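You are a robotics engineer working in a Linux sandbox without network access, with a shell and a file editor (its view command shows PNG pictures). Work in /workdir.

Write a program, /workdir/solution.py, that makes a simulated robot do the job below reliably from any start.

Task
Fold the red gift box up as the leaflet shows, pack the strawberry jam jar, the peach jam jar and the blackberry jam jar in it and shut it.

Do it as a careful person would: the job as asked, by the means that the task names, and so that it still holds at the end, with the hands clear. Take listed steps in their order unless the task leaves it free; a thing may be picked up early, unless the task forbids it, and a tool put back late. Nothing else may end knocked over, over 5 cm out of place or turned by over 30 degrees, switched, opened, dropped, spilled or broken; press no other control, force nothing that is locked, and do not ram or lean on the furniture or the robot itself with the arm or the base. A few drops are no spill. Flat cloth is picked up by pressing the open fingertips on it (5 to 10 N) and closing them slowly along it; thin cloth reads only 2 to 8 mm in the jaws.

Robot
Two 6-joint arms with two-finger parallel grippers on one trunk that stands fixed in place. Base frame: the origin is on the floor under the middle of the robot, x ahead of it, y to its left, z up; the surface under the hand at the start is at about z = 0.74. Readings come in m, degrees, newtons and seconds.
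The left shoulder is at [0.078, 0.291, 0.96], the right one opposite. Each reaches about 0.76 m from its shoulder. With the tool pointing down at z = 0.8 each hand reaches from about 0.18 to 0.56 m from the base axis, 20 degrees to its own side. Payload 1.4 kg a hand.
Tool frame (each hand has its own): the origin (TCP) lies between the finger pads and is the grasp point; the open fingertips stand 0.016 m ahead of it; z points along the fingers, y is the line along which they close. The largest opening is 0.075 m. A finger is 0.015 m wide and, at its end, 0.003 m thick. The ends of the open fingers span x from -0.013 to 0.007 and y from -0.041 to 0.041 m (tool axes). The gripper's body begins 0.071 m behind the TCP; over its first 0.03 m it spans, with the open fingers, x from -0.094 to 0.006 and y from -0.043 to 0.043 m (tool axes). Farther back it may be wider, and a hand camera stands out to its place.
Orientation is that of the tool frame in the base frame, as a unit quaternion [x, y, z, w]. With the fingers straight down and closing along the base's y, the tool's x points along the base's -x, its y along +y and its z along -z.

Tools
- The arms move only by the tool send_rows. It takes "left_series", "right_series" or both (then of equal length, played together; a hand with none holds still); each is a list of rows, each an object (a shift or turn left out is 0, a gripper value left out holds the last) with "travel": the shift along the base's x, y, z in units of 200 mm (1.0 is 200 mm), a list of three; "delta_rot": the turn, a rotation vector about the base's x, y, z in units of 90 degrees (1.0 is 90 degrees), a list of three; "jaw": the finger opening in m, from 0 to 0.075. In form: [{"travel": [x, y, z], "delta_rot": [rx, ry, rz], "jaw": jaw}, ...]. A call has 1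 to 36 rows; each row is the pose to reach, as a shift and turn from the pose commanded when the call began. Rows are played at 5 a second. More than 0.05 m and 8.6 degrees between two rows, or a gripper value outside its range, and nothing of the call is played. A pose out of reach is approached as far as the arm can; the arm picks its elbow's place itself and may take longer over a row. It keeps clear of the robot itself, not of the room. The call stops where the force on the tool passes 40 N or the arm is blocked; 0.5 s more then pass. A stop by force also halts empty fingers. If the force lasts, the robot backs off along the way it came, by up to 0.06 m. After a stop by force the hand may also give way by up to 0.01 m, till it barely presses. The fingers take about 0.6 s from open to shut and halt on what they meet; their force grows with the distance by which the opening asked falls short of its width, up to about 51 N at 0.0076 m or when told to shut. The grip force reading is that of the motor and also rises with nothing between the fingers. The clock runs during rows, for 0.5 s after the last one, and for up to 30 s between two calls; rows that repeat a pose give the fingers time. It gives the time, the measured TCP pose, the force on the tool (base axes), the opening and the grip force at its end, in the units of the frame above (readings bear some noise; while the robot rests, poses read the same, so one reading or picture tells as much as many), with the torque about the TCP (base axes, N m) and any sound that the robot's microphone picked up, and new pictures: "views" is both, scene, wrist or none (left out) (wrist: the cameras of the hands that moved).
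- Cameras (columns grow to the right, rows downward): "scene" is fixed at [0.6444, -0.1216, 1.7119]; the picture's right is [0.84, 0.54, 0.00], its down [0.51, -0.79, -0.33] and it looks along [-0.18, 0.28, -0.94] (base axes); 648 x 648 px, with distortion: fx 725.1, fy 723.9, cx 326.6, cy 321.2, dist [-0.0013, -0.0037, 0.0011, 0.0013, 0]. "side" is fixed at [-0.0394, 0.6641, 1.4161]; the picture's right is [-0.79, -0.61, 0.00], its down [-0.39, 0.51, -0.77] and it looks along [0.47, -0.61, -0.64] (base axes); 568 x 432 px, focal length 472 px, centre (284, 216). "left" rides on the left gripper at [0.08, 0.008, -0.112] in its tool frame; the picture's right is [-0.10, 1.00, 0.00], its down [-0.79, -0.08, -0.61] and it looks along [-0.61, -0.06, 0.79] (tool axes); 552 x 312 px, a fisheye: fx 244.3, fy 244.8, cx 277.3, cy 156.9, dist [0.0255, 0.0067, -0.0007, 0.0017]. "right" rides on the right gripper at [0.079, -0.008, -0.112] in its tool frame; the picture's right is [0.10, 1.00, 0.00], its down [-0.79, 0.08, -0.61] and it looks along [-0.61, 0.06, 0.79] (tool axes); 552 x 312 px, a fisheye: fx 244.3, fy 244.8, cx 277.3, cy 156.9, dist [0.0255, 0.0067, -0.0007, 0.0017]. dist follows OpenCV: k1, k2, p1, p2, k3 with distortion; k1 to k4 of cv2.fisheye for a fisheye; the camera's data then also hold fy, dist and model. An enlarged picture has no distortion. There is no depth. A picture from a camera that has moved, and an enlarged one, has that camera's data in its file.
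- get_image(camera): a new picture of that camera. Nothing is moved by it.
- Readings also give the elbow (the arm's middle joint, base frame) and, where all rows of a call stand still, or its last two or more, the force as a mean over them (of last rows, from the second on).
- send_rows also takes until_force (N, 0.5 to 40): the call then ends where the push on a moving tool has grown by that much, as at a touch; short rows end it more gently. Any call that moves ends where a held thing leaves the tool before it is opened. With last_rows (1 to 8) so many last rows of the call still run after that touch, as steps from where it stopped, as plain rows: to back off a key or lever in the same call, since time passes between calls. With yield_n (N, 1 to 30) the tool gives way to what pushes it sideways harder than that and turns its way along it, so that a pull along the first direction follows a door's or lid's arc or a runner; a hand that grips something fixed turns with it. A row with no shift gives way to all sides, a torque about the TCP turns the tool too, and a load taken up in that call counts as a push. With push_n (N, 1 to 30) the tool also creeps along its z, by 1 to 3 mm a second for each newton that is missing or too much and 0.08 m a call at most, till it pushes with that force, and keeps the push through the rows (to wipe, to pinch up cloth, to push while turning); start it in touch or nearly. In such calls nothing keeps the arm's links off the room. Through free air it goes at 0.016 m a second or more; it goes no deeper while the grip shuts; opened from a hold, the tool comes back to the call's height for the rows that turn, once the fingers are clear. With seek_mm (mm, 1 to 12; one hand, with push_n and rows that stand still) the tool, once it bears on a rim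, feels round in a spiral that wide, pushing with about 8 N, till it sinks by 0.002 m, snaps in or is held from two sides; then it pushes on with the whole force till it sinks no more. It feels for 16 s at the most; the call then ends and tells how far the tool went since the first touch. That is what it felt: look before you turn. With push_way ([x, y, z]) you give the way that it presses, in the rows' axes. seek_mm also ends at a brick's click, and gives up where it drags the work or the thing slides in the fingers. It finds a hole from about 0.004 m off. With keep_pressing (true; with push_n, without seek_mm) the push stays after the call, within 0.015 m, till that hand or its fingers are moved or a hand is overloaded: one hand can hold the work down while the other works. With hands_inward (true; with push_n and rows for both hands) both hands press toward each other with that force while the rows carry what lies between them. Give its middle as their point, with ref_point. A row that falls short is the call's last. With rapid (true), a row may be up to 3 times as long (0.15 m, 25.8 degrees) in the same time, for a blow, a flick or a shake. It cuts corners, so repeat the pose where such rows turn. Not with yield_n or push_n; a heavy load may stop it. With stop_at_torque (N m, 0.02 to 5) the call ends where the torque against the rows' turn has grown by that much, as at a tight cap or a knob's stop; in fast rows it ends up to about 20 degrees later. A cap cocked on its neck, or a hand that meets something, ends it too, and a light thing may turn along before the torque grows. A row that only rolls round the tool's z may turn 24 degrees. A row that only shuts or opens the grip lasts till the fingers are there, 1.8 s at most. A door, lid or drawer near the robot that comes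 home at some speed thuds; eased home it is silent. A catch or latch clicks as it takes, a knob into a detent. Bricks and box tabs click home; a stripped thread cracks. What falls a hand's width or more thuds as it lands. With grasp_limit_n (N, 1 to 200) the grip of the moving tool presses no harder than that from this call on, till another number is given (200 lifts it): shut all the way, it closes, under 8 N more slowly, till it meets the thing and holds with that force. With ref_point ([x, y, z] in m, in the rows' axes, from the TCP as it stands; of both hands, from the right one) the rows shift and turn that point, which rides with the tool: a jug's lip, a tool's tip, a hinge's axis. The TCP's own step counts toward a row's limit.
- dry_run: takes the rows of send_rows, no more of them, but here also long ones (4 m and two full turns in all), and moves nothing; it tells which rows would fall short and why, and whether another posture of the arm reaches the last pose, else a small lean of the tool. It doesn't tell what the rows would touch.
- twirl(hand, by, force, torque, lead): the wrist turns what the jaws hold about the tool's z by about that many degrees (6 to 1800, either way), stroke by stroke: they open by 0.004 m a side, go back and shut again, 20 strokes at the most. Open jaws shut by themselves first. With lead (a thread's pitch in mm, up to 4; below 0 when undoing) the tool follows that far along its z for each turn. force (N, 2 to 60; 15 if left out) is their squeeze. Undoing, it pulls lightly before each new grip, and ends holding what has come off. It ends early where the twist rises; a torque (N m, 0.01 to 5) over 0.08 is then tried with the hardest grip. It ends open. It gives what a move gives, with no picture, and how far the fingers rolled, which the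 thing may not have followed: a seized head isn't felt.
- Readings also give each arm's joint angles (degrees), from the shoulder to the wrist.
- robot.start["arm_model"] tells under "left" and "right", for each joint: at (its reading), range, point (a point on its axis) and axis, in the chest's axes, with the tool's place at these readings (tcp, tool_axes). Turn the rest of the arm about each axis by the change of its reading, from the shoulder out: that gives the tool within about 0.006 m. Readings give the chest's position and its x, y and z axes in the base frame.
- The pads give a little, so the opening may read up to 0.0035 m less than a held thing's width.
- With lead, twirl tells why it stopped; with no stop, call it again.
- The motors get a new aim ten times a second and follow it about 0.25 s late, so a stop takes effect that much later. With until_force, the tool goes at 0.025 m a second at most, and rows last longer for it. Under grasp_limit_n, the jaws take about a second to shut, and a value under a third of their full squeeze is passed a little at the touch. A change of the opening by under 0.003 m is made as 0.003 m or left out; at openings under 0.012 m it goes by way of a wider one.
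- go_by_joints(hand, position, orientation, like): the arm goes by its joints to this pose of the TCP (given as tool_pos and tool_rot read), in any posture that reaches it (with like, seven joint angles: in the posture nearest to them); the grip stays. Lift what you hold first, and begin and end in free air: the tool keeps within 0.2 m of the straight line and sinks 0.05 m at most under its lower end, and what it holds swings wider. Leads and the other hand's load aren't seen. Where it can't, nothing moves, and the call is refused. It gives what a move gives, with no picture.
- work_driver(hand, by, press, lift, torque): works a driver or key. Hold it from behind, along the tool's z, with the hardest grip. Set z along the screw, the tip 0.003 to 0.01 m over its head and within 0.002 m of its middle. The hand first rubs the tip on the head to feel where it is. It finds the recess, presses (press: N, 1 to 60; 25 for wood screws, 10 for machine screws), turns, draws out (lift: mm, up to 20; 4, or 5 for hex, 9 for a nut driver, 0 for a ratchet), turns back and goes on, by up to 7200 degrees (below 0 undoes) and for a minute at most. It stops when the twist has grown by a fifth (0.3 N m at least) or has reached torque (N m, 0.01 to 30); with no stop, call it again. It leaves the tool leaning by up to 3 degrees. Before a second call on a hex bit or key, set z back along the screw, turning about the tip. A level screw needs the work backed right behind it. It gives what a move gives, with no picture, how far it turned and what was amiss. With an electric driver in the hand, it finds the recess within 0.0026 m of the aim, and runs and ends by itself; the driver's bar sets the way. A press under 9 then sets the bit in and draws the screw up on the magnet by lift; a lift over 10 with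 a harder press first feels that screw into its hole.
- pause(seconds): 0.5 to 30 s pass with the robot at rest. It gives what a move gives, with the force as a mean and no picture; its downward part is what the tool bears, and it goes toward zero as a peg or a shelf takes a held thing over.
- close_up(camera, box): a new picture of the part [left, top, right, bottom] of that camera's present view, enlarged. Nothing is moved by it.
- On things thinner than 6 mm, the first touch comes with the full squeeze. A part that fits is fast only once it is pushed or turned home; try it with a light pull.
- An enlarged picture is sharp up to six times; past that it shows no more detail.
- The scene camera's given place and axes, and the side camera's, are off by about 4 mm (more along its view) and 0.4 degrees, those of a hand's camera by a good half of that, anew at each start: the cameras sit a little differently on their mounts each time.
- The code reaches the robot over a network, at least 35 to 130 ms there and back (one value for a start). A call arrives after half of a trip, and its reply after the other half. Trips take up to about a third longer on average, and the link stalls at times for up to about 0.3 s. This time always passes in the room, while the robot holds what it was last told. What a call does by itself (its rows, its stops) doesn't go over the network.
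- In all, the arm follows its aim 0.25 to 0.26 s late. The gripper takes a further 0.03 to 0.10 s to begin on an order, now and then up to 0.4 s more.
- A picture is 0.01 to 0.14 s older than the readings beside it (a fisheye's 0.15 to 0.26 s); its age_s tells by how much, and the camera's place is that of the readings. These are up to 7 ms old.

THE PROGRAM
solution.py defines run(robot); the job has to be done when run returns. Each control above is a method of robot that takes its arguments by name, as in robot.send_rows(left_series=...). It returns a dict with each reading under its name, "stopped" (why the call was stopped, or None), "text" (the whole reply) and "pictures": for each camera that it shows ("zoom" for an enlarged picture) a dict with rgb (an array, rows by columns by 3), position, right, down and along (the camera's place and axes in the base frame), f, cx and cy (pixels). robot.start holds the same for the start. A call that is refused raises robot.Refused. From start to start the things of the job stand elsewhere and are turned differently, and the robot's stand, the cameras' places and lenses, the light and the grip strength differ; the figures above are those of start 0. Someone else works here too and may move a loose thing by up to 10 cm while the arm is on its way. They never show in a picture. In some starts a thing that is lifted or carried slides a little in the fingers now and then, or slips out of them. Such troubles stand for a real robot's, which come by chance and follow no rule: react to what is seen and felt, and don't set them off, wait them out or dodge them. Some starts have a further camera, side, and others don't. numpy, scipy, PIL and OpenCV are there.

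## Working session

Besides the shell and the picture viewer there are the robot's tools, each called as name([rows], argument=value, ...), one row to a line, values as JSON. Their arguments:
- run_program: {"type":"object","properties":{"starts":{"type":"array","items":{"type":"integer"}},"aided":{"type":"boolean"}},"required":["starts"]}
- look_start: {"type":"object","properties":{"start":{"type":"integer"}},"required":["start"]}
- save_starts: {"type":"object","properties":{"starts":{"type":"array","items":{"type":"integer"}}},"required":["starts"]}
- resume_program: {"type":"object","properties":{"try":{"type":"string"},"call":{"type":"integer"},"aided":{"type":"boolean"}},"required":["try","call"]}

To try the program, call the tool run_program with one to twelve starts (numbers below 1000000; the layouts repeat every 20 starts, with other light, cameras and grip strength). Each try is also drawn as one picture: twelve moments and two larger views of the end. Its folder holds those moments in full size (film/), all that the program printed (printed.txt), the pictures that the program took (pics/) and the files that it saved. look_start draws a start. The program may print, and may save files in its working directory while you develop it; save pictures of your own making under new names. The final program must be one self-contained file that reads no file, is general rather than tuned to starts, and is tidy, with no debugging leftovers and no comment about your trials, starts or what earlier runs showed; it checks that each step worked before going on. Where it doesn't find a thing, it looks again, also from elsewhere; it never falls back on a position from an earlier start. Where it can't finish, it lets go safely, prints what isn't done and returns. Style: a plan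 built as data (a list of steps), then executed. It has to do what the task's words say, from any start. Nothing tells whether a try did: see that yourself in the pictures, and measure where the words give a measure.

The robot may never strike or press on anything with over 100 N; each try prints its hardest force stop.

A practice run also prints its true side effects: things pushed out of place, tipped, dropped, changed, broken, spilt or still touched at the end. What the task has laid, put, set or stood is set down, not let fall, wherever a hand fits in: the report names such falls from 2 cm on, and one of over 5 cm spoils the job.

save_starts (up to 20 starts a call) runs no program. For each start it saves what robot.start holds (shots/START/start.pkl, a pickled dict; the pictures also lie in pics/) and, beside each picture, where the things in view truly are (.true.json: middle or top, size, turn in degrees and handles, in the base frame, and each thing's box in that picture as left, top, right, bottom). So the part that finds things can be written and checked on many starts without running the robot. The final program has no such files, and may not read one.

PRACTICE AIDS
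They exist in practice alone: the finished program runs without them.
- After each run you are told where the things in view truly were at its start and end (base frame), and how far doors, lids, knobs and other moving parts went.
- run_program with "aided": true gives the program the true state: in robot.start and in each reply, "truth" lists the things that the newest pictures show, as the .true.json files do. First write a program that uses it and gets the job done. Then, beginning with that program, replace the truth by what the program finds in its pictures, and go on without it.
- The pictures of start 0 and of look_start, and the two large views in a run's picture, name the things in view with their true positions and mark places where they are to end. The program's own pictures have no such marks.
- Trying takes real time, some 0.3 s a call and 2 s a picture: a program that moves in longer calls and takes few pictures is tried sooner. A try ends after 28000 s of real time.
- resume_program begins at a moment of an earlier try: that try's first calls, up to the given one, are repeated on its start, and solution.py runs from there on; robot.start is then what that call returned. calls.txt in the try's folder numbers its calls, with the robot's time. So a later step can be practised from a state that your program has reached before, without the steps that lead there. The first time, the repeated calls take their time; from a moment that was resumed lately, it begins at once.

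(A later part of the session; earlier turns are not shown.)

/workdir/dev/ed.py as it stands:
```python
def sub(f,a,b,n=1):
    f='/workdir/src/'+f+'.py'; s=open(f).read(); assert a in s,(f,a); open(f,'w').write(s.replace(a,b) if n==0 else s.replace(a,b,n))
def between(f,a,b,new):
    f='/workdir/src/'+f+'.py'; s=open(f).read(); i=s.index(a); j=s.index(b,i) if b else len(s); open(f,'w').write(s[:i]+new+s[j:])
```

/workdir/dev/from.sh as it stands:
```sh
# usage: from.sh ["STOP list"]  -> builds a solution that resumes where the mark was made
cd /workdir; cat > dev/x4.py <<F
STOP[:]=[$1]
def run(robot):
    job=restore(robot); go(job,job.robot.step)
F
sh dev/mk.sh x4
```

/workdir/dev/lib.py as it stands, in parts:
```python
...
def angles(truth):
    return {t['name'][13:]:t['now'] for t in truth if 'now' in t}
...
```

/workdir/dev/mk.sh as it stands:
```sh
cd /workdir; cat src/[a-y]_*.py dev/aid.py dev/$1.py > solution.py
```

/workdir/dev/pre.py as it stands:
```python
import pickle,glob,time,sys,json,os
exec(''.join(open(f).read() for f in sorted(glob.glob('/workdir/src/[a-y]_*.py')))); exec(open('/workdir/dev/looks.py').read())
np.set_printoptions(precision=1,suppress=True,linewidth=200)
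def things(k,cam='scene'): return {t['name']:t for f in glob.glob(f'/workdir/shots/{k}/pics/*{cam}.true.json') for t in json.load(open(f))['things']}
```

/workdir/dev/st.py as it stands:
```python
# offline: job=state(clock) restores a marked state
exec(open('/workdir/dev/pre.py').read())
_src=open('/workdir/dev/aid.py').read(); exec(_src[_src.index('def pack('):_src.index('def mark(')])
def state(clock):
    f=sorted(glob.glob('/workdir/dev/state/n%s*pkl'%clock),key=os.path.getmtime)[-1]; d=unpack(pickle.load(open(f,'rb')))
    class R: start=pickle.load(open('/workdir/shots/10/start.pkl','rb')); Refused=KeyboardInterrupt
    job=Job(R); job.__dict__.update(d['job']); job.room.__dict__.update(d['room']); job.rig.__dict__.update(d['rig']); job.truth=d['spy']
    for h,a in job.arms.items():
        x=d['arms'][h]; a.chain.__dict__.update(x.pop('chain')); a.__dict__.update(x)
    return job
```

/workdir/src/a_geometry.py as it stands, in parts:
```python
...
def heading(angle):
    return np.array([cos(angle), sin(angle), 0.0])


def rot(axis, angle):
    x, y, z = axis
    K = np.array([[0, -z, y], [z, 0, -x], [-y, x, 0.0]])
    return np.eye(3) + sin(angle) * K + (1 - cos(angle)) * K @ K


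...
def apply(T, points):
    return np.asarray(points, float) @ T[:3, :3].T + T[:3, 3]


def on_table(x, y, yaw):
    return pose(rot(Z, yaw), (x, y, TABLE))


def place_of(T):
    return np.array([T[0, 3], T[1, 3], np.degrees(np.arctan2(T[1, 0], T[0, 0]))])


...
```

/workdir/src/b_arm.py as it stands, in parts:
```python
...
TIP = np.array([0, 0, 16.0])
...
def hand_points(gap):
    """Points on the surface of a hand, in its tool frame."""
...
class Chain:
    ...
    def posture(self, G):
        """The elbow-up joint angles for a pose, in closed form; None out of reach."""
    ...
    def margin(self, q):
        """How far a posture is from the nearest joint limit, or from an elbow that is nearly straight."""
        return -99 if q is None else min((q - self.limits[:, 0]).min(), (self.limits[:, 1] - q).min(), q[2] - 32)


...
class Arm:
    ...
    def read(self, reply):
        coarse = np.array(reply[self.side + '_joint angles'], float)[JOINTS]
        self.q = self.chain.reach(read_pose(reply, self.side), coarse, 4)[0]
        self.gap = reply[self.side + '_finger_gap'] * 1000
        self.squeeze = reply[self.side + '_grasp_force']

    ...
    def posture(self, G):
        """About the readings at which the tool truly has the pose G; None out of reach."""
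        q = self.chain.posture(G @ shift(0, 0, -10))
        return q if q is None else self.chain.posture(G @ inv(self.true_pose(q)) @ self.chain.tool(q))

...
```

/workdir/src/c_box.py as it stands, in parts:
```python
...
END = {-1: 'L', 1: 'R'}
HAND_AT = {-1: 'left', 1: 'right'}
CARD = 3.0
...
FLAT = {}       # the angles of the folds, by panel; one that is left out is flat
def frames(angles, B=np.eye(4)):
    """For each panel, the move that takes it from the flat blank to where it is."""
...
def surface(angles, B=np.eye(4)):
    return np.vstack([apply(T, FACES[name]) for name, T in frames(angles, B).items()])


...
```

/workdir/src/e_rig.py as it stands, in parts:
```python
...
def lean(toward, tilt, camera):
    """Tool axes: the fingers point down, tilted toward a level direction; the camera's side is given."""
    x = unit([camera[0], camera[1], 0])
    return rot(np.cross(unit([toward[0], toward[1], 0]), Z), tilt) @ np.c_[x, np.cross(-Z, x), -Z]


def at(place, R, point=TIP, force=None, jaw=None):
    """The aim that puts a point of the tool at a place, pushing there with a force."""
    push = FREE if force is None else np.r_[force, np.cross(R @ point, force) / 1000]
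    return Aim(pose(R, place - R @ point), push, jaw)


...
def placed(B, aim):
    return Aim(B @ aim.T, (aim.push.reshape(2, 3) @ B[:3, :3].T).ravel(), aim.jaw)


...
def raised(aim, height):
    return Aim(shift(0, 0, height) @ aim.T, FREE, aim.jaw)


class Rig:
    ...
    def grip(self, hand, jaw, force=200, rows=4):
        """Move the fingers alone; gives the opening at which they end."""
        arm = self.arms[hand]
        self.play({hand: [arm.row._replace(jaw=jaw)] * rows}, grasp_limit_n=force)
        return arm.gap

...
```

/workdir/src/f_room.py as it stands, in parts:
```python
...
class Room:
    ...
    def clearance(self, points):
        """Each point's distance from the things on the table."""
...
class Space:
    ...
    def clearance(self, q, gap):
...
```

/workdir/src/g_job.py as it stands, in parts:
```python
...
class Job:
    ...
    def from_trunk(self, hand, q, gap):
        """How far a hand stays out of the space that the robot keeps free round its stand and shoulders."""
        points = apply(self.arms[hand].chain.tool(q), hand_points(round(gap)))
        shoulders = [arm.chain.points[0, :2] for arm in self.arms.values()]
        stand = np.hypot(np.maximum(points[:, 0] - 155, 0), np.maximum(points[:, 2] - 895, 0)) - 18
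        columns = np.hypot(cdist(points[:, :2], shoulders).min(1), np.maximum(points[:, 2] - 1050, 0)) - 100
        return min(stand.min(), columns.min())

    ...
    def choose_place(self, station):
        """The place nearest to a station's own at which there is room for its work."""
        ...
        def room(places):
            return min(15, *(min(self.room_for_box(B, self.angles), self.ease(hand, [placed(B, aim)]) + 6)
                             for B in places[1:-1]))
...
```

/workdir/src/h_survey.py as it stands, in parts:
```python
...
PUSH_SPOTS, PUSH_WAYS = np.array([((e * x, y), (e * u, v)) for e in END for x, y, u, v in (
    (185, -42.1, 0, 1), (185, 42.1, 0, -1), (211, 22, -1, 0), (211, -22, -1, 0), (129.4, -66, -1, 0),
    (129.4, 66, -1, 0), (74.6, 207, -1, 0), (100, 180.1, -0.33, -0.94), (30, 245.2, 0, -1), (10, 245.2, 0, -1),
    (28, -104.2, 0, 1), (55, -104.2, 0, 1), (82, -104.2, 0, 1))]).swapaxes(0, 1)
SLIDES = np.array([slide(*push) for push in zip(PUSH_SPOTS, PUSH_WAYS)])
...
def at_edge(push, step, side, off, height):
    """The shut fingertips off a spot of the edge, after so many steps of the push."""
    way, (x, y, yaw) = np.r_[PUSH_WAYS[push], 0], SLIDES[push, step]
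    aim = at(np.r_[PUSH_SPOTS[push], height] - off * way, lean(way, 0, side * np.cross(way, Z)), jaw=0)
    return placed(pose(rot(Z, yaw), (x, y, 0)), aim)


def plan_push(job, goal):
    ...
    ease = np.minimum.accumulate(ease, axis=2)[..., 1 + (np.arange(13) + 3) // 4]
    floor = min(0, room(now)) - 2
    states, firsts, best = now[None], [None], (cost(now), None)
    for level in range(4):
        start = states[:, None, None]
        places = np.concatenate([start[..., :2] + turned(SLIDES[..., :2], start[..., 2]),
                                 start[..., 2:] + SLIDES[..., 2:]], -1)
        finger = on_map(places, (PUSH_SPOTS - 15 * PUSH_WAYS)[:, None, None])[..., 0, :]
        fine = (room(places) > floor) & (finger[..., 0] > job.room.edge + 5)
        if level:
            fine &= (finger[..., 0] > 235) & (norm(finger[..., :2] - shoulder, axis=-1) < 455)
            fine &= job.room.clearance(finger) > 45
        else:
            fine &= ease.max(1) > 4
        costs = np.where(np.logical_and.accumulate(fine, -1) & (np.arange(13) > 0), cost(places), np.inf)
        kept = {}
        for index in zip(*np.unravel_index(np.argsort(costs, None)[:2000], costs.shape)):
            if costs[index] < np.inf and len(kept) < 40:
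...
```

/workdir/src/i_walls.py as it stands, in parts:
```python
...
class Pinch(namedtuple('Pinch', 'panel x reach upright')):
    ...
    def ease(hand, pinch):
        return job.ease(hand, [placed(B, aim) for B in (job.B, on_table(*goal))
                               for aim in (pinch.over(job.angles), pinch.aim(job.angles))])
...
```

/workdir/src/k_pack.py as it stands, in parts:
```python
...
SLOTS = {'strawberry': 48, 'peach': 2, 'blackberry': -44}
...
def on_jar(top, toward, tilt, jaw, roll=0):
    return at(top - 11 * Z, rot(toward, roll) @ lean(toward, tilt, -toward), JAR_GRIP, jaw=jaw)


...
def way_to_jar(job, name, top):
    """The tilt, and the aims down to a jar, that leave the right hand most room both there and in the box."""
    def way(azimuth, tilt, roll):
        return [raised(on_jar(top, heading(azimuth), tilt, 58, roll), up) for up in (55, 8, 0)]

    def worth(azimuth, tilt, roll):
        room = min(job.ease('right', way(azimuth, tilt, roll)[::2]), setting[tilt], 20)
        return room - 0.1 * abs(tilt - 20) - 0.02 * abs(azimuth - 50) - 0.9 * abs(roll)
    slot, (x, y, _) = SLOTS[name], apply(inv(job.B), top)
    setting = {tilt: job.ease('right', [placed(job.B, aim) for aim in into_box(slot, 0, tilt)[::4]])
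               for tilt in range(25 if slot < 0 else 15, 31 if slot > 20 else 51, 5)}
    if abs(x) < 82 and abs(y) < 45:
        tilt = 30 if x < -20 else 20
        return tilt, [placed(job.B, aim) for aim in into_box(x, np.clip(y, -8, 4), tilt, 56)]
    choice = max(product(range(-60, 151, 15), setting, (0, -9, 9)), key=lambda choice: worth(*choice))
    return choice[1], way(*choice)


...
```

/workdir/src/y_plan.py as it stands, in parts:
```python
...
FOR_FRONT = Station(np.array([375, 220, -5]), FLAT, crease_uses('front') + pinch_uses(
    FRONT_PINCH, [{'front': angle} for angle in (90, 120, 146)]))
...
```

```bash
cd /workdir; cat > /tmp/t1.py <<'E'
exec(open('/workdir/dev/st.py').read())
job=state('1093.7'); arm=job.arms['right']
top=job.room.jars.pop('strawberry')
for az in (75,90,105):
  for roll in (-14,-9,0,9,14):
    a=on_jar(top,heading(az),20,58,roll); q=arm.posture(a.T); P=apply(a.T,hand_points(58)[::2]); c=job.room.clearance(P)
    print(az,roll,'%.0f %.0f %.0f'%(arm.chain.margin(q),job.from_trunk('right',q,58)+5,c.min()-3),P[c.argmin()])
job=state('112.4'); print(place_of(job.B),job.room.edge,job.choose_place(FOR_FRONT),job.room.jars)
for push in range(len(SLIDES)):
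    print(push,PUSH_SPOTS[push],PUSH_WAYS[push],SLIDES[push,6],apply(job.B,[*PUSH_SPOTS[push],0])[:2],[[round(job.ease('left',[placed(job.B,at_edge(push,step,side,12,h))])) for step,h in ((0,50),(0,1),(4,1))] for side in (-1,1)])
img=np.where(job.room.taken,np.where(job.room.low,128,255),0).astype('u1')
for p in surface(FLAT,job.B): img[int((p[0]-100)/5),int((p[1]+700)/5)]=60
cv2.imwrite('/tmp/m.png',cv2.resize(img[::-1,::-1],None,fx=3,fy=3,interpolation=0))
E
python3 /tmp/t1.py
```

```text
75 -14 4 -15 -3 [ 189.8 -196.   753.7]
75 -9 7 -13 -1 [ 188.7 -195.7  756. ]
75 0 13 -12 -1 [ 240.3 -221.3  756.4]
75 9 20 -1 -3 [ 238.2 -220.7  752. ]
75 14 24 3 -3 [ 236.8 -220.3  749.7]
90 -14 4 -13 -3 [ 188.2 -202.8  753.7]
90 -9 8 -13 -1 [ 187.  -202.8  756. ]
90 0 16 -4 -1 [ 243.5 -214.   756.4]
90 9 24 5 -3 [ 241.3 -214.   752. ]
90 14 28 9 -3 [ 239.8 -214.   749.7]
105 -14 5 -13 -3 [ 188.4 -209.7  753.7]
105 -9 10 -13 -1 [ 187.3 -210.   756. ]
105 0 19 -13 -1 [ 244.7 -206.2  756.4]
105 9 27 -5 -3 [ 242.6 -206.8  752. ]
105 14 32 2 -3 [ 241.2 -207.2  749.7]
[438.9 144.2 -42.8] 330 [385 220  -5] {'strawberry': array([ 464.5, -160. ,  779. ]), 'peach': array([ 538., -169.,  779.]), 'blackberry': array([ 612.5, -179.5,  779. ])}
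0 [-185.   -42.1] [0. 1.] [ -8.9  31.5 -17.4] [274.5 238.9] [[32, 18, 43], [-32, -32, -4]]
1 [-185.    42.1] [ 0. -1.] [ 19.  -28.5  18.2] [331.7 300.8] [[-12, -12, -37], [46, 56, 45]]
2 [-211.   22.] [1. 0.] [89.3  4.8  6.1] [298.9 303.7] [[-8, -8, 7], [46, 43, 50]]
3 [-211.  -22.] [1. 0.] [70.9  8.  12.9] [269.1 271.4] [[-8, -9, 15], [37, 24, 38]]
4 [-129.4  -66. ] [1. 0.] [61.   9.1 17. ] [299.1 183.6] [[20, 20, 37], [47, 44, 35]]
5 [-129.4   66. ] [1. 0.] [82.3 -4.1 -5.7] [388.7 280.5] [[-5, -5, -5], [42, 51, 43]]
6 [-74.6 207. ] [1. 0.] [ 21.   -3.4 -18.1] [524.7 346.8] [[-16, -16, -25], [12, 16, -99]]
7 [-100.   180.1] [ 0.3 -0.9] [ 40.4 -66.   11.5] [487.8 344.3] [[-30, -30, -45], [20, 28, 37]]
8 [-30.  245.2] [ 0. -1.] [ 11.5 -81.2   7.7] [583.4 344.6] [[-12, -12, -20], [-99, -99, -6]]
9 [-10.  245.2] [ 0. -1.] [  4.4 -88.9   2.8] [598.1 331. ] [[-99, -99, -20], [-99, -99, -99]]
10 [ -28.  -104.2] [0. 1.] [-0.4 84.4 -7.4] [347.6  86.7] [[36, 44, 45], [-57, -57, -41]]
11 [ -55.  -104.2] [0. 1.] [ -1.9  72.5 -12.5] [327.8 105.1] [[40, 48, 50], [-56, -56, -35]]
12 [ -82.  -104.2] [0. 1.] [ -4.   59.9 -15.2] [307.9 123.4] [[43, 52, 54], [-56, -56, -31]]
13 [185.  -42.1] [0. 1.] [ 8.9 31.5 17.4] [546.1 -12.3] [[-99, -99, -99], [-99, -99, -99]]
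14 [185.   42.1] [ 0. -1.] [-19.  -28.5 -18.2] [603.3  49.5] [[-99, -99, -99], [-99, -99, -99]]
15 [211.  22.] [-1.  0.] [-89.3   4.8  -6.1] [608.7  17.1] [[-99, -99, -99], [-99, -99, -99]]
16 [211. -22.] [-1.  0.] [-70.9   8.  -12.9] [578.8 -15.2] [[-99, -99, -99], [-99, -99, -99]]
17 [129.4 -66. ] [-1.  0.] [-61.    9.1 -17. ] [489.1   7.9] [[-99, -99, 24], [-99, -99, 16]]
18 [129.4  66. ] [-1.  0.] [-82.3  -4.1   5.7] [578.7 104.8] [[-99, -99, -99], [-99, -99, 13]]
19 [ 74.6 207. ] [-1.  0.] [-21.   -3.4  18.1] [634.2 245.5] [[-99, -99, -99], [-99, -99, -99]]
20 [100.  180.1] [-0.3 -0.9] [-40.4 -66.  -11.5] [634.6 208.5] [[-99, -99, -99], [-99, -99, -99]]
21 [ 30.  245.2] [ 0. -1.] [-11.5 -81.2  -7.7] [627.4 303.8] [[-99, -99, -99], [-99, -99, -99]]
22 [ 10.  245.2] [ 0. -1.] [ -4.4 -88.9  -2.8] [612.7 317.4] [[-99, -99, -18], [-99, -99, -99]]
23 [  28.  -104.2] [0. 1.] [ 0.4 84.4  7.4] [388.7  48.7] [[26, 34, 29], [-58, -58, -55]]
24 [  55.  -104.2] [0. 1.] [ 1.9 72.5 12.5] [408.5  30.4] [[19, 27, 7], [-59, -59, -60]]
25 [  82.  -104.2] [0. 1.] [ 4.  59.9 15.2] [428.3  12. ] [[2, 8, -99], [-59, -59, -61]]
```

View /tmp/m.png

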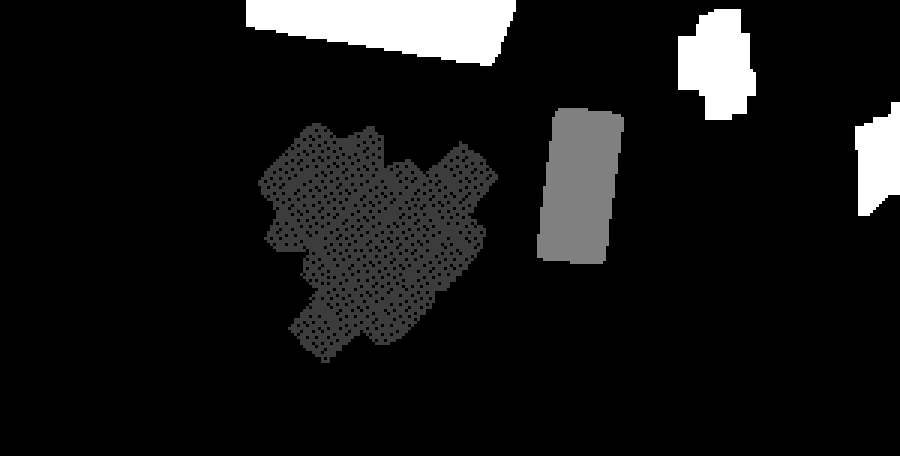

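```bash
cd /workdir; cat > /tmp/e1.py <<'E'
exec(open('/workdir/dev/ed.py').read())
sub('k_pack',"""        room = min(job.ease('right', way(azimuth, tilt, roll)[::2]), setting[tilt], 20)
        return room - 0.1 * abs(tilt - 20) - 0.02 * abs(azimuth - 50) - 0.9 * abs(roll)""",
"""        room = min(job.ease('right', [raised(aim, 9) for aim in way(azimuth, tilt, roll)[:2]]), setting[tilt], 14)
        return room - 0.1 * abs(tilt - 20) - 0.02 * abs(azimuth - 50) - 0.5 * abs(roll)""")
sub('k_pack',"setting, (0, -9, 9))","setting, (0, 10))")
sub('h_survey',"""        fine = (room(places) > floor) & (finger[..., 0] > job.room.edge + 5)
""","""        fine = (room(places) > floor) & ((finger[..., 0] > job.room.edge + 5) | (finger[..., 0] <= finger[..., :1, 0]))
""")
E
python3 /tmp/e1.py; cat > /tmp/t1.py <<'E'
exec(open('/workdir/dev/st.py').read())
job=state('1093.7'); arm=job.arms['right']
for name in SLOTS:
    top=job.room.jars.pop(name); t=time.time()
    tilt,way=way_to_jar(job,name,top); print(tilt,way[0].T[:3,:3].round(2).ravel(),job.ease('right',way[:2]),time.time()-t)
E
python3 /tmp/t1.py; sh dev/mk.sh x2; for s in 16 2 11 0; do S=$s python3 dev/dry3.py 2>&1 | tail -4 | cut -c1-900; done; sh dev/from.sh; python3 dev/dry3.py 587.0 | tail -4
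```

```text
20 [-0.1 -1.  -0.2 -0.9  0.   0.3 -0.3  0.2 -0.9] 2.084860710316093 0.3393087387084961
20 [-0.5 -0.9  0.2 -0.8  0.5  0.3 -0.3 -0.  -0.9] 7.3782173138120015 0.6598901748657227
25 [-0.6 -0.7  0.3 -0.6  0.7  0.3 -0.4 -0.  -0.9] 6.678118562826967 0.481414794921875
finished
1bring/push_blank l {'trunk': -4}; 6work_through/take_jar r {'room': 0}; 6take_jar/pinch r {'room': 1}; 
1[389.212.-7.] 2[395.160.-24.] 3[384.225.-90.] 4[383.202.-89.] 6[385.85.-90.]
sim 749 s, cpu 23 s
finished
6work_through/take_jar r {'room': 0}; 6take_jar/pinch r {'room': 1}; 
1[376.220.-5.] 2[395.160.-24.] 3[374.225.-90.] 4[384.202.-89.] 6[385.85.-90.]
sim 697 s, cpu 18 s
finished
6work_through/take_jar r {'room': 0}; 6take_jar/pinch r {'room': 1}; 
1[364.222.-4.] 2[385.160.-19.] 3[374.225.-90.] 4[384.202.-89.] 6[385.85.-90.]
sim 661 s, cpu 16 s
finished
1push_blank/travel l {'trunk': 1}; 1bring/push_blank l {'trunk': 0}; 6work_through/take_jar r {'room': 0}; 6take_jar/pinch r {'room': 1}; 
1[375.217.-6.] 2[395.160.-24.] 3[374.225.-90.] 4[384.202.-89.] 6[385.85.-90.]
sim 648 s, cpu 16 s
finished
6work_through/take_jar r {'room': 0}; 6take_jar/pinch r {'room': 0}; 
6[415.115.-85.]
sim 247 s, cpu 6 s
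```

resume_program(try="084_start13", call=323, aided=true)

```text
start 13: the program ran to its end; ended at 974 s after 242 calls; force stops 0; side effects: none; picture: runs/086_start13/film.png
truly, at the start (base frame, m): red gift box middle [0.398, 0.353, 0.741], turned -70.0 degrees; strawberry jam jar middle [0.361, -0.075, 0.761], turned -91.0 degrees; red gift box inside top [0.402, 0.354, 0.743], turned -70.0 degrees; peach jam jar middle [0.436, -0.077, 0.761], turned -91.0 degrees; blackberry jam jar middle [0.511, -0.078, 0.761], turned -91.0 degrees; red gift box front wall middle [0.327, 0.328, 0.741], turned to 0.0 degrees (shut 90.0, open 0.0); red gift box right front ear middle [0.364, 0.227, 0.741], turned to -0.0 degrees (shut 90.0, open 0.0); red gift box left front ear middle [0.292, 0.43, 0.741], turned to -0.0 degrees (shut 90.0, open 0.0); red gift box right outer wall middle [0.438, 0.24, 0.741], turned to -0.0 degrees (shut 90.0, open 0.0); red gift box right wall top middle [0.449, 0.21, 0.741], turned to -0.0 degrees (shut 90.0, open 0.0); red gift box left outer wall middle [0.358, 0.466, 0.741], turned to -0.0 degrees (shut 90.0, open 0.0); red gift box back wall middle [0.469, 0.379, 0.741], turned to -0.0 degrees (shut 90.0, open 0.0); red gift box right inner wall middle [0.459, 0.18, 0.741], turned to -0.0 degrees (shut 90.0, open 0.0); washing basket middle [0.65, -0.36, 0.79], turned -90.0 degrees; red gift box right back ear middle [0.504, 0.277, 0.741], turned to 0.0 degrees (shut 90.0, open 0.0); green t-shirt middle [0.653, -0.351, 0.776], its own corners (two of the hem, then the upper outer ends) [[0.574, -0.355, 0.745], [0.646, -0.347, 0.745], [0.702, -0.45, 0.745], [0.598, -0.274, 0.745]], the middle of its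 top edge [0.737, -0.374, 0.749], 20% lying open
truly, at the end (base frame, m): red gift box middle [0.497, 0.086, 0.741], turned -81.0 degrees; strawberry jam jar middle [0.49, 0.037, 0.76], turned -53.0 degrees; peach jam jar middle [0.478, 0.085, 0.76], turned -46.0 degrees; blackberry jam jar middle [0.474, 0.137, 0.76], turned -53.0 degrees
truly, parts that move: red gift box front wall turns from 90 (shut) to 0 (open) degrees: 0 at the start, 0 to 91.3 on the way, 90.6 at the end; red gift box right front ear turns from 90 (shut) to 0 (open) degrees: -0 at the start, -0 to 95.9 on the way, 89.4 at the end; red gift box left front ear turns from 90 (shut) to 0 (open) degrees: -0 at the start, -0 to 104.7 on the way, 89.4 at the end; red gift box right outer wall turns from 90 (shut) to 0 (open) degrees: -0 at the start, -0 to 90.6 on the way, 89.5 at the end; red gift box right wall top turns from 90 (shut) to 0 (open) degrees: -0 at the start, -0 to 98.8 on the way, 85.7 at the end; red gift box left outer wall turns from 90 (shut) to 0 (open) degrees: -0 at the start, -0 to 90.5 on the way, 89.6 at the end; red gift box back wall turns from 90 (shut) to 0 (open) degrees: -0 at the start, -0 to 91.3 on the way, 91.3 at the end; red gift box right inner wall turns from 90 (shut) to 0 (open) degrees: -0 at the start, -0 to 111.8 on the way, 93.4 at the end
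Could not move the box to where the hands can work on it: the left fingers shut to 0.0 mm.
Could not move the box to where the hands can work on it: the left fingers shut to 0.0 mm.
Could not move the box to where the hands can work on it: the left fingers shut to 0.0 mm.
Could not move the box to where the hands can work on it: the left fingers shut to 0.0 mm.
Could not move the box to where the hands can work on it: the left fingers shut to 0.0 mm.
Not done: move the box to where the hands can work on it.
```

```bash
cd /workdir; cut -c1-200 runs/086_start13/log.txt | grep -v "^MARK" | sed 's/ box -\?[0-3],-\?[0-3],-\?[0-2],[01],[01]//' | head -190
```

```text
## 5 roll the left side wall in and lock it [391. 199. -90.]
324 590s stand_by/travel l(-216,11,151) e(-0,-1,1) g29.7
325 591s let_go/release r(47,-47,36) e(-0,2,1) g2.4 S55
326 593s let_go/release r(47,-47,36) e(-2,2,1) g27.5 front=83 back=55
327 594s approach/let_go r(77,-48,82) e(-1,0,0) g27.5
328 597s approach/travel r(142,113,102) e(4,2,-5) g63.5
   LOOK 330 [-0.8  1.6  0.2] 0.95 topL:51+13 calls 2
331 600s build_side/hold_lid r(62,103,75) e(-1,-1,-0) g63.5
332 602s build_side/hold_lid r(61,82,91) e(-1,1,-0) g14.6 back=66 box -1,-9,-3,0,0
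333 604s hold_lid/pinch r(61,77,92) e(-2,0,2) g2.4 S28 outerR=20 back=69 lid=7 box 1,-7,-1,1,0
334 607s build_side/hold_lid r(60,51,97) e(-2,-3,4) g2.4 S29 back=85 lid=6 box 2,-9,-0,1,0
335 609s approach/travel l(-135,-12,95) e(0,2,-0) g74.5 innerL=20 box 2,-9,-0,1,0
   LOOK 337 [0.1 1.8 0.1] 0.91 innerL:20-12 topL:51+16 calls 2
338 612s build_side/roll_side l(-116,-4,22) e(1,-3,-0) g74.5 frontearL=105
339 616s build_side/roll_side l(-78,-2,87) e(3,-1,3) g74.5 frontearL=94 outerL=90 backearL=90 wingL=-1
340 618s build_side/roll_side l(-82,-3,64) e(3,-4,-3) g45.9
341 620s build_side/roll_side l(-72,-6,51) e(3,-6,-4) g45.9 front=80 innerL=28 topL=70
342 622s build_side/roll_side l(-71,-5,44) e(3,-5,-4) g43.2 innerL=36 topL=81
343 624s build_side/roll_side l(-78,-2,37) e(2,-2,1) g29.4 frontearL=92 innerL=58 topL=86
344 625s build_side/roll_side l(-83,-0,33) e(1,1,2) g18.4 innerL=78
345 627s lock_side/squeeze_side l(-87,0,33) e(-1,2,5) g10.0 S55 frontearL=90 innerL=108 topL=72
346 628s lock_side/pinch l(-88,1,33) e(-2,3,5) g11.9 S9 innerL=103 topL=77
   !! {'heard': 'click'}
347 631s build_side/lock_side l(-88,1,31) e(-2,4,4) g11.9 S9 front=84 innerL=101 topL=80
348 632s build_side/lock_side l(-88,-13,21) e(1,-13,-7) g9.5 S4 r(-3,-0,0) front=88 innerL=98 topL=82 lid=4
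349 633s build_side/lock_side l(-88,-13,21) e(1,-13,-7) g8.9 S29 r(-3,-0,0)
## 5 roll the right side wall in and lock it [386. 200. -90.]
351 639s approach/let_go r(145,54,131) e(-0,1,-1) g40.2 back=88 box 2,-4,-0,1,0
352 644s approach/travel r(131,-17,96) e(1,-0,-1) g75.1 box 2,-4,-0,1,0
355 646s build_side/roll_side r(115,0,25) e(-1,0,2) g75.1 wingR=-1
356 650s build_side/roll_side r(79,-3,81) e(0,-3,-4) g75.1 outerR=84 backearR=89
357 652s build_side/roll_side r(85,-6,59) e(1,-5,-8) g45.6
358 655s build_side/roll_side r(72,-8,51) e(-2,-6,-5) g45.6 outerR=89 topR=74 innerR=28
359 656s build_side/roll_side r(70,-7,44) e(-2,-5,-3) g42.9 outerR=90 topR=85 innerR=32 backearR=90
360 658s build_side/roll_side r(76,-5,38) e(-4,-3,2) g29.4 topR=99 innerR=43
361 659s build_side/roll_side r(81,-4,36) e(-3,-2,6) g19.2 topR=98 innerR=61
362 661s lock_side/squeeze_side r(80,-6,44) e(-10,2,16) g17.0 S56 r(-0,3,0) frontearR=96 topR=88 innerR=74 backearR=96 innerL=97 topL=84 box -5,1,2,4,3
363 662s lock_side/squeeze_side r(87,-4,38) e(-6,0,10) g8.4 S55 frontearR=90 topR=68 innerR=112 backearR=90 box -5,-1,1,0,0
364 664s lock_side/squeeze_side r(86,-4,40) e(-10,1,12) g9.2 S55 r(-0,3,0) topR=73 innerR=107 box -11,0,1,1,1
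365 665s lock_side/pinch r(87,-5,38) e(-9,1,10) g10.0 S11 topR=75 innerR=105 box -11,0,1,1,0
   !! {'heard': 'click'}
366 668s build_side/lock_side r(87,-5,32) e(-9,1,5) g10.8 S10 topR=82 innerR=98 box -11,0,1,0,0
367 669s build_side/lock_side r(88,-8,19) e(-9,-3,-9) g10.0 S5 topR=86 innerR=94 box -8,-1,1,0,0
368 670s build_side/lock_side r(87,-8,18) e(-9,-3,-9) g8.9 S32 box -8,-1,1,0,0
## 6 move the box to where the hands can work on it [384. 199. -90.]
370 673s let_go/release l(-86,-15,21) e(-1,-0,0) g8.9 S29 box -8,-1,-0,0,0
371 674s let_go/release l(-89,-12,21) e(-2,-0,-0) g34.0 box -7,-2,1,1,0
372 676s park/let_go l(-86,-39,67) e(0,1,-0) g34.0 front=89 topR=88 innerR=93 box -7,-3,1,2,1
373 679s park/travel l(-334,-148,226) e(1,-1,2) g34.0 back=89 lid=2 box -7,-2,1,2,1
374 684s bring/carry r(86,-7,17) e(0,-0,-2) g8.9 S31 box 78,29,6,1,0
375 686s let_go/release r(85,-6,17) e(-1,0,-2) g33.8 box -7,-2,1,0,0
376 687s bring/let_go r(86,-34,64) e(-0,1,-0) g33.8 box -6,-4,1,0,0
## 6 take the strawberry jam jar [413. 121. -84.]
380 692s take_jar/travel r(195,-68,74) e(-0,1,-0) g57.8
   LID strawberry 120 fisheye [ 1.6 -1.1  0.5]
382 694s action/take_jar r(196,-68,19) e(-1,2,0) g57.8
383 696s take_jar/pinch r(197,-69,18) e(-1,1,-0) g40.8 S27
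384 698s action/take_jar r(196,-68,74) e(-1,2,1) g40.8 S27 straw(195,-68,96)t0
## 6 stand the strawberry jam jar in the box [413. 121. -84.]
386 702s approach/travel r(53,-46,95) e(1,-3,-3) g40.8 S27 straw(50,-48,114)t1
   LOOK 388 [-0.3  3.   0.2] 0.82 calls 2
389 705s action/set_jar r(51,-11,59) e(0,0,-0) g40.8 S27 tuck=20 straw(49,-12,80)t0
390 707s action/set_jar r(45,6,25) e(-5,7,9) g40.8 S27 box 0,-2,-0,3,3 straw(43,6,46)t2
391 708s set_jar/settle r(45,6,22) e(-5,6,7) g40.8 S27 lid=4 box 0,-2,-0,5,5 straw(44,4,44)t2
392 709s set_jar/settle r(45,5,22) e(-5,6,7) g40.8 S27 box 0,-2,-0,4,5
393 710s set_jar/settle r(46,5,22) e(-5,5,7) g40.8 S26 box 0,-2,-0,4,5
394 712s set_jar/drop_off r(46,3,21) e(-4,5,6) g48.6 box 1,-1,-0,4,5 straw(44,4,42)t5
395 715s set_jar/drop_off r(56,-49,87) e(5,-5,-10) g48.6 lid=2 straw(46,-9,38)t0
   LID strawberry 75 fisheye [-1.  -2.2  0.5]
## 6 take the peach jam jar [413. 120. -85.]
400 721s take_jar/travel r(204,11,73) e(1,2,0) g57.8
   LID peach 120 fisheye [ 1.6 -0.2  0.5]
402 723s action/take_jar r(206,10,18) e(-0,1,0) g57.8
403 725s take_jar/pinch r(206,10,18) e(0,1,-0) g40.8 S27
404 727s action/take_jar r(205,12,74) e(-1,3,1) g40.8 S26 peach(205,11,96)t0
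## 6 stand the peach jam jar in the box [413. 120. -85.]
406 731s approach/travel r(6,-46,92) e(-1,-2,-6) g40.8 S27 peach(4,-49,112)t1
409 734s action/set_jar r(-0,-13,60) e(-1,1,1) g40.8 S27 peach(-2,-14,80)t0
410 737s action/set_jar r(-4,2,26) e(-10,5,11) g40.8 S26 straw(46,-9,38)t0 peach(-6,1,46)t2
411 738s set_jar/settle r(-5,1,25) e(-8,4,9) g40.8 S26
412 739s set_jar/settle r(-3,-0,24) e(-6,3,8) g40.8 S26 peach(-4,-1,46)t2
413 740s set_jar/settle r(-1,-4,20) e(-4,-0,4) g40.8 S26 box 1,2,-3,3,3 straw(47,-7,40)t3 peach(-3,-5,42)t1
414 741s set_jar/drop_off r(-2,-3,20) e(-4,0,4) g48.6 lid=-0 box 1,2,-3,1,1 peach(-2,-5,38)t1
415 744s set_jar/drop_off r(12,-49,85) e(9,-2,-12) g48.9 topL=83 lid=1 straw(47,-8,38)t0 peach(0,-10,38)t0
   LID peach 75 fisheye [0.7 1.8 0.5]
   LID strawberry 75 fisheye [-0.1  1.9  0.5]
## 6 take the blackberry jam jar [414. 118. -86.]
420 751s take_jar/travel r(207,89,71) e(-0,-0,-2) g57.8
   LID blackberry 120 fisheye [4.6 2.7 0.5]
422 753s action/take_jar r(206,90,18) e(-0,1,-0) g57.8
423 756s take_jar/pinch r(206,91,17) e(-0,1,-1) g40.8 S26
424 757s action/take_jar r(206,92,75) e(1,2,2) g40.8 S26 black(209,88,96)t0
## 6 stand the blackberry jam jar in the box [414. 118. -86.]
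426 763s approach/travel r(-43,-50,88) e(3,-5,-10) g40.8 S26 black(-41,-50,108)t2
429 766s action/set_jar r(-54,-10,60) e(-2,2,1) g40.8 S26 tuck=19 black(-51,-10,80)t0
430 769s action/set_jar r(-57,3,29) e(-9,5,14) g40.8 S26 black(-54,2,50)t2
431 770s set_jar/settle r(-57,3,28) e(-9,4,12) g40.8 S26
432 771s set_jar/settle r(-56,4,26) e(-8,5,10) g40.8 S26 box 0,-2,-1,2,2 straw(47,-8,40)t2 peach(0,-9,40)t2 black(-53,4,48)t2
433 772s set_jar/settle r(-55,4,25) e(-7,5,9) g40.8 S26 box 0,-2,-1,3,3
434 774s set_jar/drop_off r(-56,1,24) e(-7,3,8) g48.6 box 1,-1,-1,3,3 straw(46,-7,40)t3 black(-54,3,40)t3
435 777s set_jar/drop_off r(-43,-47,86) e(6,-1,-11) g48.6 straw(46,-9,38)t0 peach(0,-10,38)t0 black(-50,-7,38)t0
   LID peach 75 fisheye [0.5 1.7 0.5]
   LID blackberry 75 fisheye [0.3 1.7 0.5]
   LID strawberry 75 fisheye None
## 7 fold the right lid wing [414. 117. -85.]
440 782s stand_by/travel r(215,14,149) e(1,2,-0) g48.6
441 789s approach/travel l(-137,47,127) e(2,-0,-0) g44.0
444 792s fold_wing/hold_lid l(-64,47,92) e(0,-1,-1) g44.0
445 794s fold_wing/hold_lid l(-64,47,92) e(1,-1,-1) g13.8
446 797s hold_lid/pinch l(-64,48,92) e(1,-1,-1) g2.4 S28 black(-49,-7,38)t0
447 799s fold_wing/hold_lid l(-64,49,92) e(1,-0,-1) g2.4 S28 lid=-0
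448 803s approach/travel r(154,100,128) e(1,3,0) g45.6
451 804s fold_wing/press_wing r(115,89,104) e(-0,-4,-2) g45.6
452 809s fold_wing/press_wing r(57,43,99) e(6,-5,-7) g17.0 wingL=0 wingR=150 box -0,-4,-1,0,0
453 810s fold_wing/press_wing r(56,47,99) e(7,-3,-7) g8.1 wingR=168 box -0,-4,-1,1,0 straw(46,-7,38)t0 peach(-1,-9,38)t0
454 812s press_wing/pinch r(57,48,100) e(7,-2,-6) g5.7 S12 wingR=172 box -1,-4,-1,1,0
## 7 fold the left lid wing [414. 116. -85.]
456 817s approach/let_go l(-145,48,133) e(0,1,1) g40.2 tuck=16 box -4,-4,-2,1,0 straw(47,-7,38)t0 peach(1,-9,38)t0 black(-49,-6,38)t0
457 818s approach/travel l(-154,90,129) e(0,2,-1) g46.2 box -4,-4,-2,1,0
460 820s fold_wing/press_wing l(-116,90,106) e(1,-1,1) g46.2
461 826s fold_wing/press_wing l(-54,45,104) e(-3,1,-2) g17.3 wingL=158 straw(46,-8,38)t0 peach(-1,-10,38)t0 black(-50,-7,38)t0
462 826s fold_wing/press_wing l(-54,47,104) e(-4,1,-2) g7.6 wingL=172 tuck=12
463 828s press_wing/pinch l(-53,47,104) e(-4,2,-2) g6.5 S13 tuck=11
## 7 let go of the wings [412. 121. -86.]
465 832s clear_hands/let_go l(-138,42,132) e(0,2,1) g48.3 wingL=98 tuck=15 straw(47,-8,38)t0 peach(-0,-10,38)t0 black(-49,-7,38)t0
466 836s clear_hands/let_go r(144,41,131) e(1,1,0) g47.8 wingR=104 box -5,2,0,0,0 straw(47,-7,38)t0 peach(-1,-10,38)t0 black(-50,-8,38)t0
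467 843s park/travel l(-426,-155,225) e(-0,1,1) g48.3 lid=1 box -5,2,0,0,0
468 849s park/travel r(652,-227,224) e(0,-1,0) g47.8 box -5,2,0,0,0
## 8 shut the lid [417. 126. -85.]
471 857s approach/travel l(-41,93,203) e(2,-1,-1) g62.1
474 858s action/shut_lid l(2,86,182) e(-1,-3,-2) g62.1
475 864s action/shut_lid l(1,24,130) e(-4,12,-0) g62.4 back=91 lid=38 tuck=22 box 0,-5,0,0,0 black(-50,-7,38)t0
476 865s shut_lid/settle l(1,20,126) e(-3,8,-4) g62.4 lid=41 box 0,-5,0,0,0
477 866s shut_lid/settle l(1,19,126) e(-3,7,-3) g62.1 box 0,-5,0,0,0
478 867s shut_lid/settle l(3,15,127) e(-2,3,-2) g62.1 box 0,-5,0,2,2 straw(46,-8,40)t2 peach(-1,-10,38)t2 black(-50,-7,40)t2
479 870s action/shut_lid l(-0,-28,92) e(-5,-29,-14) g38.9 r(-7,1,-0) lid=71 box 0,-5,0,0,0 straw(46,-8,38)t0 black(-51,-8,38)t0
480 873s action/shut_lid l(-2,-48,59) e(-6,-27,-17) g38.6 r(-7,1,-2) front=91 lid=86 wingR=102 tuck=43 straw(47,-10,38)t0 peach(-0,-12,38)t0 black(-50,-10,38)t0
481 874s shut_lid/settle l(-3,-51,64) e(-4,-12,-12) g38.9 r(-3,1,-0) tuck=33 box 2,19,2,0,0 straw(47,-10,38)t0 peach(1,-12,38)t0 black(-51,-10,38)t0
482 875s shut_lid/settle l(-3,-51,64) e(-5,-10,-12) g38.9 r(-3,1,-0) box 2,19,2,0,0
483 876s shut_lid/settle l(-4,-50,65) e(-6,-8,-10) g38.9 tuck=32 box 3,21,2,0,0 straw(48,-10,38)t0 black(-51,-10,38)t0
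484 879s action/shut_lid l(-6,-54,74) e(-7,0,-8) g58.9 lid=79 tuck=24 box 3,22,1,0,0
485 882s action/shut_lid l(-5,-56,64) e(-6,2,2) g58.6 lid=87 tuck=16 box 3,22,1,0,0
486 884s action/shut_lid l(5,-48,101) e(7,14,7) g0.0 r(3,-1,-0) topR=87 lid=66 tuck=23 box 4,30,2,0,0 straw(48,-10,38)t0 peach(0,-14,38)t0 black(-51,-12,38)t0
487 887s action/shut_lid l(2,-52,64) e(4,11,1) g0.0 r(3,-0,-0) lid=87 wingR=101 box 4,31,2,0,0
488 889s action/shut_lid l(5,-45,131) e(7,18,7) g0.0 r(4,-1,-0) wingL=97 lid=53 box 4,31,2,0,0
## 8 take the hands away [417. 126. -85.]
490 896s park/travel l(-438,-167,225) e(0,0,1) g0.0 box 4,31,2,0,0
## 8 move the box to where the hands can work on it [451. 124. -82.]
493 905s approach/travel l(18,-45,102) e(2,-3,1) g30.0 lid=64
496 907s bring/take l(22,-44,73) e(0,0,4) g30.0 lid=82
497 908s take/settle l(23,-44,70) e(1,1,1) g30.0 lid=84
498 910s bring/take l(25,-44,62) e(-12,1,25) g29.7 lid=88 tuck=9
499 912s take/pinch l(28,-41,63) e(1,11,25) g0.0 wingL=96 tuck=8 box 9,5,0,0,0 straw(47,-12,38)t0 peach(-1,-16,38)t0 black(-52,-13,38)t0
TROUBLE the left fingers shut to 0.0 mm bring/take/pinch/expect
502 914s recover/let_go l(12,-44,90) e(7,8,2) g0.0 lid=72 tuck=16 box 8,5,0,0,0
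503 915s let_go/release r(624,-313,226) e(3,-0,2) g72.9 box 8,5,0,0,0
UNFINISHED {'front': 91, 'tuck': 18, 'back': 91, 'lid': 72, 'innerR': 96, 'innerL': 96, 'back earR': 90, 'front earR': 90, 'outerR': 91, 'topR': 84, 'back earL': 90, 'front earL': 90, 'outerL': 89, 't
## 8 move the box to where the hands can work on it [459. 117. -82.]
507 918s approach/travel l(18,-39,105) e(3,3,4) g30.0 lid=64 tuck=18
510 920s bring/take l(22,-43,73) e(0,1,4) g30.0 lid=82 tuck=19
511 922s take/settle l(22,-43,70) e(0,1,1) g30.0 lid=84
512 923s bring/take l(24,-43,63) e(-12,1,25) g29.7 lid=88 tuck=10
513 926s take/pinch l(27,-40,63) e(0,11,25) g0.0 tuck=9 box 9,5,1,0,0 straw(47,-12,38)t0 peach(-2,-16,38)t0 black(-53,-12,38)t0
TROUBLE the left fingers shut to 0.0 mm bring/take/pinch/expect
516 927s recover/let_go l(10,-46,88) e(5,5,1) g0.0 lid=74 tuck=16 box 9,5,-0,0,0
UNFINISHED {'front': 91, 'tuck': 15, 'back': 92, 'lid': 73, 'innerR': 96, 'innerL': 96, 'back earR': 90, 'front earR': 90, 'outerR': 91, 'topR': 84, 'back earL': 90, 'front earL': 90, 'outerL': 89, 't
## 8 move the box to where the hands can work on it [468. 110. -82.]
520 930s approach/travel l(16,-39,104) e(1,3,2) g30.0 lid=64 tuck=18
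523 932s bring/take l(21,-43,73) e(-0,2,4) g30.0 lid=82 tuck=19
524 933s take/settle l(21,-42,72) e(0,2,3) g30.0
525 934s take/settle l(21,-43,71) e(0,1,1) g30.0 lid=83
526 936s bring/take l(23,-43,62) e(-13,2,25) g29.7 lid=88 tuck=12
527 939s take/pinch l(28,-41,63) e(0,11,26) g0.0 wingL=95 tuck=10 box 9,5,0,0,0 straw(46,-13,38)t0 peach(-2,-18,38)t0 black(-53,-14,38)t0
TROUBLE the left fingers shut to 0.0 mm bring/take/pinch/expect
530 940s recover/let_go l(12,-45,89) e(8,6,2) g0.0 lid=73 tuck=16 box 9,5,0,0,0
UNFINISHED {'front': 91, 'tuck': 15, 'back': 92, 'lid': 72, 'innerR': 96, 'innerL': 96, 'back earR': 90, 'front earR': 90, 'outerR': 91, 'topR': 84, 'back earL': 90, 'front earL': 90, 'outerL': 89, 't
## 8 move the box to where the hands can work on it [476. 103. -81.]
534 943s approach/travel l(18,-40,104) e(2,3,3) g30.0 lid=64 tuck=17
537 945s bring/take l(21,-43,73) e(-1,2,4) g30.0 lid=81 tuck=19
538 946s take/settle l(21,-43,70) e(-0,1,1) g30.0 lid=84
539 948s bring/take l(23,-42,63) e(-10,5,25) g29.7 lid=88 tuck=12 box 4,1,-0,0,0 straw(46,-14,38)t0 peach(-2,-18,38)t0 black(-54,-15,38)t0
540 950s take/pinch l(28,-41,63) e(3,13,26) g0.0 r(3,-1,2) box 12,8,-0,0,0 straw(47,-15,38)t0 peach(-2,-18,38)t0 black(-53,-15,38)t0
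TROUBLE the left fingers shut to 0.0 mm bring/take/pinch/expect
543 952s recover/let_go l(9,-46,91) e(8,7,4) g0.0 lid=71 tuck=16 box 12,8,-0,0,0
UNFINISHED {'front': 91, 'tuck': 15, 'back': 92, 'lid': 71, 'innerR': 96, 'innerL': 96, 'back earR': 90, 'front earR': 90, 'outerR': 91, 'topR': 84, 'back earL': 90, 'front earL': 90, 'outerL': 89, 't
## 8 move the box to where the hands can work on it [487.  93. -81.]
547 956s approach/travel l(16,-40,104) e(1,2,3) g30.0 lid=64 tuck=17
550 958s bring/take l(21,-43,73) e(-0,1,4) g30.0 lid=82 tuck=19
551 959s take/settle l(21,-43,70) e(0,1,1) g30.0 lid=83
552 960s bring/take l(23,-43,63) e(-1,9,25) g29.7 lid=88 tuck=15 box 13,6,-0,0,0 straw(46,-13,38)t0 peach(-2,-18,38)t0 black(-54,-15,38)t0
```

View /workdir/runs/086_start13/film.png

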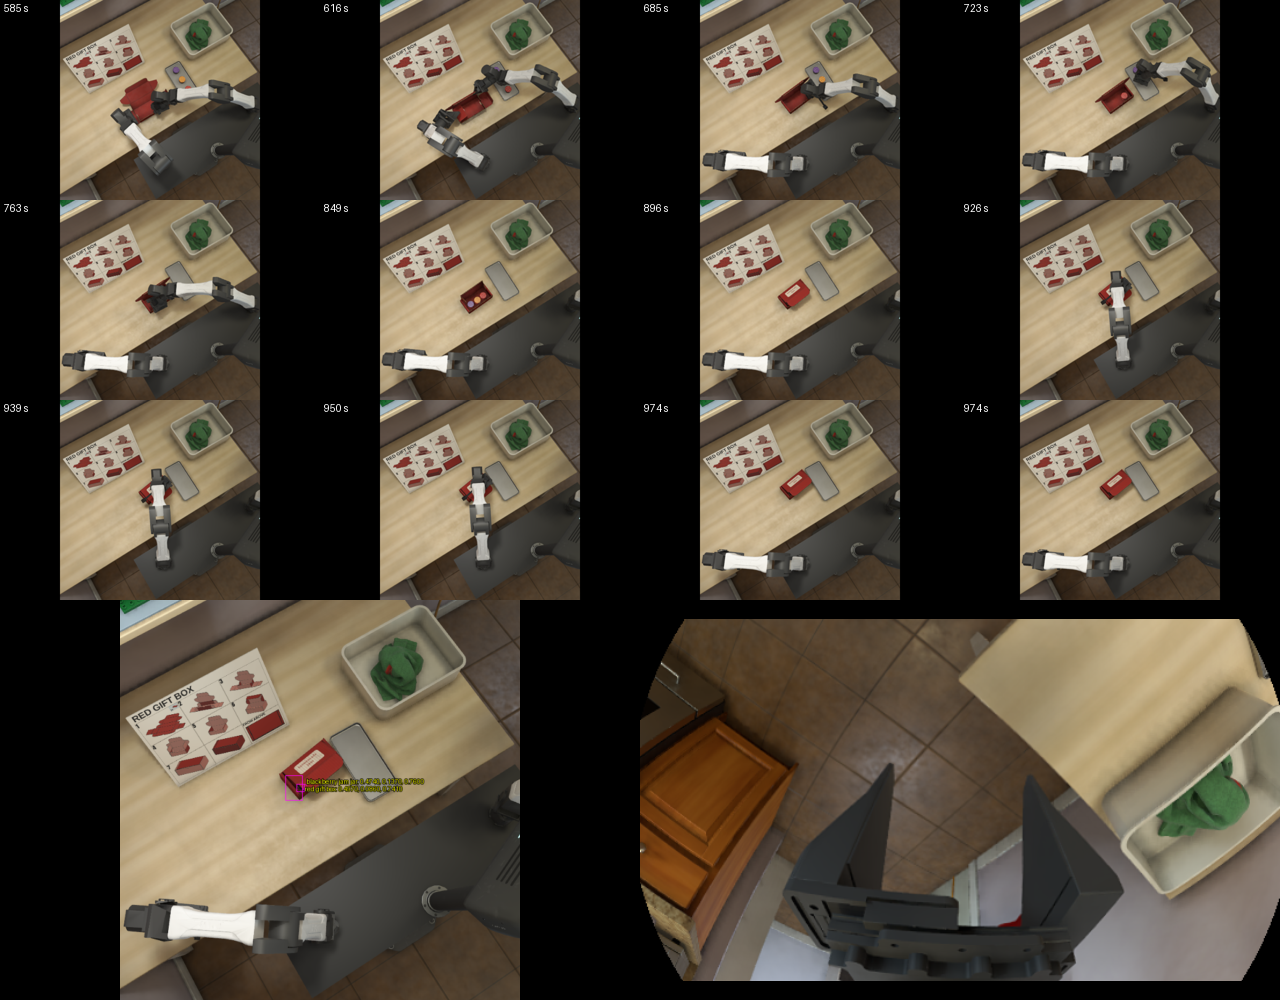

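```bash
cd /workdir
grep "MARK" runs/086_start13/log.txt | tr '\n' ';'; cat > /tmp/t1.py <<'E'
exec(open('/workdir/dev/st.py').read())
job=state('85'+os.environ.get('C','')); print(place_of(job.B),{k:round(v) for k,v in job.angles.items()})
def on_tuck_edge(e,lid,tuck,psi,gap=0):
    T=frames({'back':90,'lid':lid,'tuck':tuck})['tuck']
    return at(apply(T,(e*58,203.6,CARD/2)),rot(X,lid+tuck)@lean(-e*X,psi,e*X),TIP+6*X,jaw=gap)
for B in (job.B,on_table(385,100,-90),on_table(385,150,-90),on_table(350,100,-75)):
  print(place_of(B))
  for e in END:
    for psi in (55,65,75,85):
        print(e,psi,[round(job.ease(HAND_AT[e],[placed(B,on_tuck_edge(e,l,t,psi))])) for l,t in ((0,15),(3,50),(6,80),(8,100),(8,115),(45,55),(65,60))])
E
ls -t dev/state | head -24 | tr '\n' ' '
```

```text
MARK  350 634.3;MARK  369 670.9;MARK  379 688.3;MARK  385 698.6;MARK  399 716.5;MARK  405 727.9;MARK  419 745.8;MARK  425 758.2;MARK  439 778.2;MARK  455 813.1;MARK  464 829.0;MARK  470 850.4;MARK  489 890.2;MARK  492 897.8;MARK  506 916.8;MARK  519 928.8;MARK  533 941.6;MARK  546 953.7;MARK  559 966.0;n966.0_429.pkl n953.7_428.pkl n941.6_426.pkl n928.8_425.pkl n916.8_422.pkl n897.8_432.pkl n890.2_396.pkl n850.4_432.pkl n829.0_291.pkl n813.1_281.pkl n778.2_450.pkl n758.2_443.pkl n745.8_458.pkl n727.9_466.pkl n716.5_458.pkl n698.6_487.pkl n688.3_571.pkl n670.9_632.pkl n634.3_425.pkl n1385.5_446.pkl n1362.9_446.pkl n1340.3_446.pkl n1317.7_446.pkl n1296.0_435.pkl 
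```

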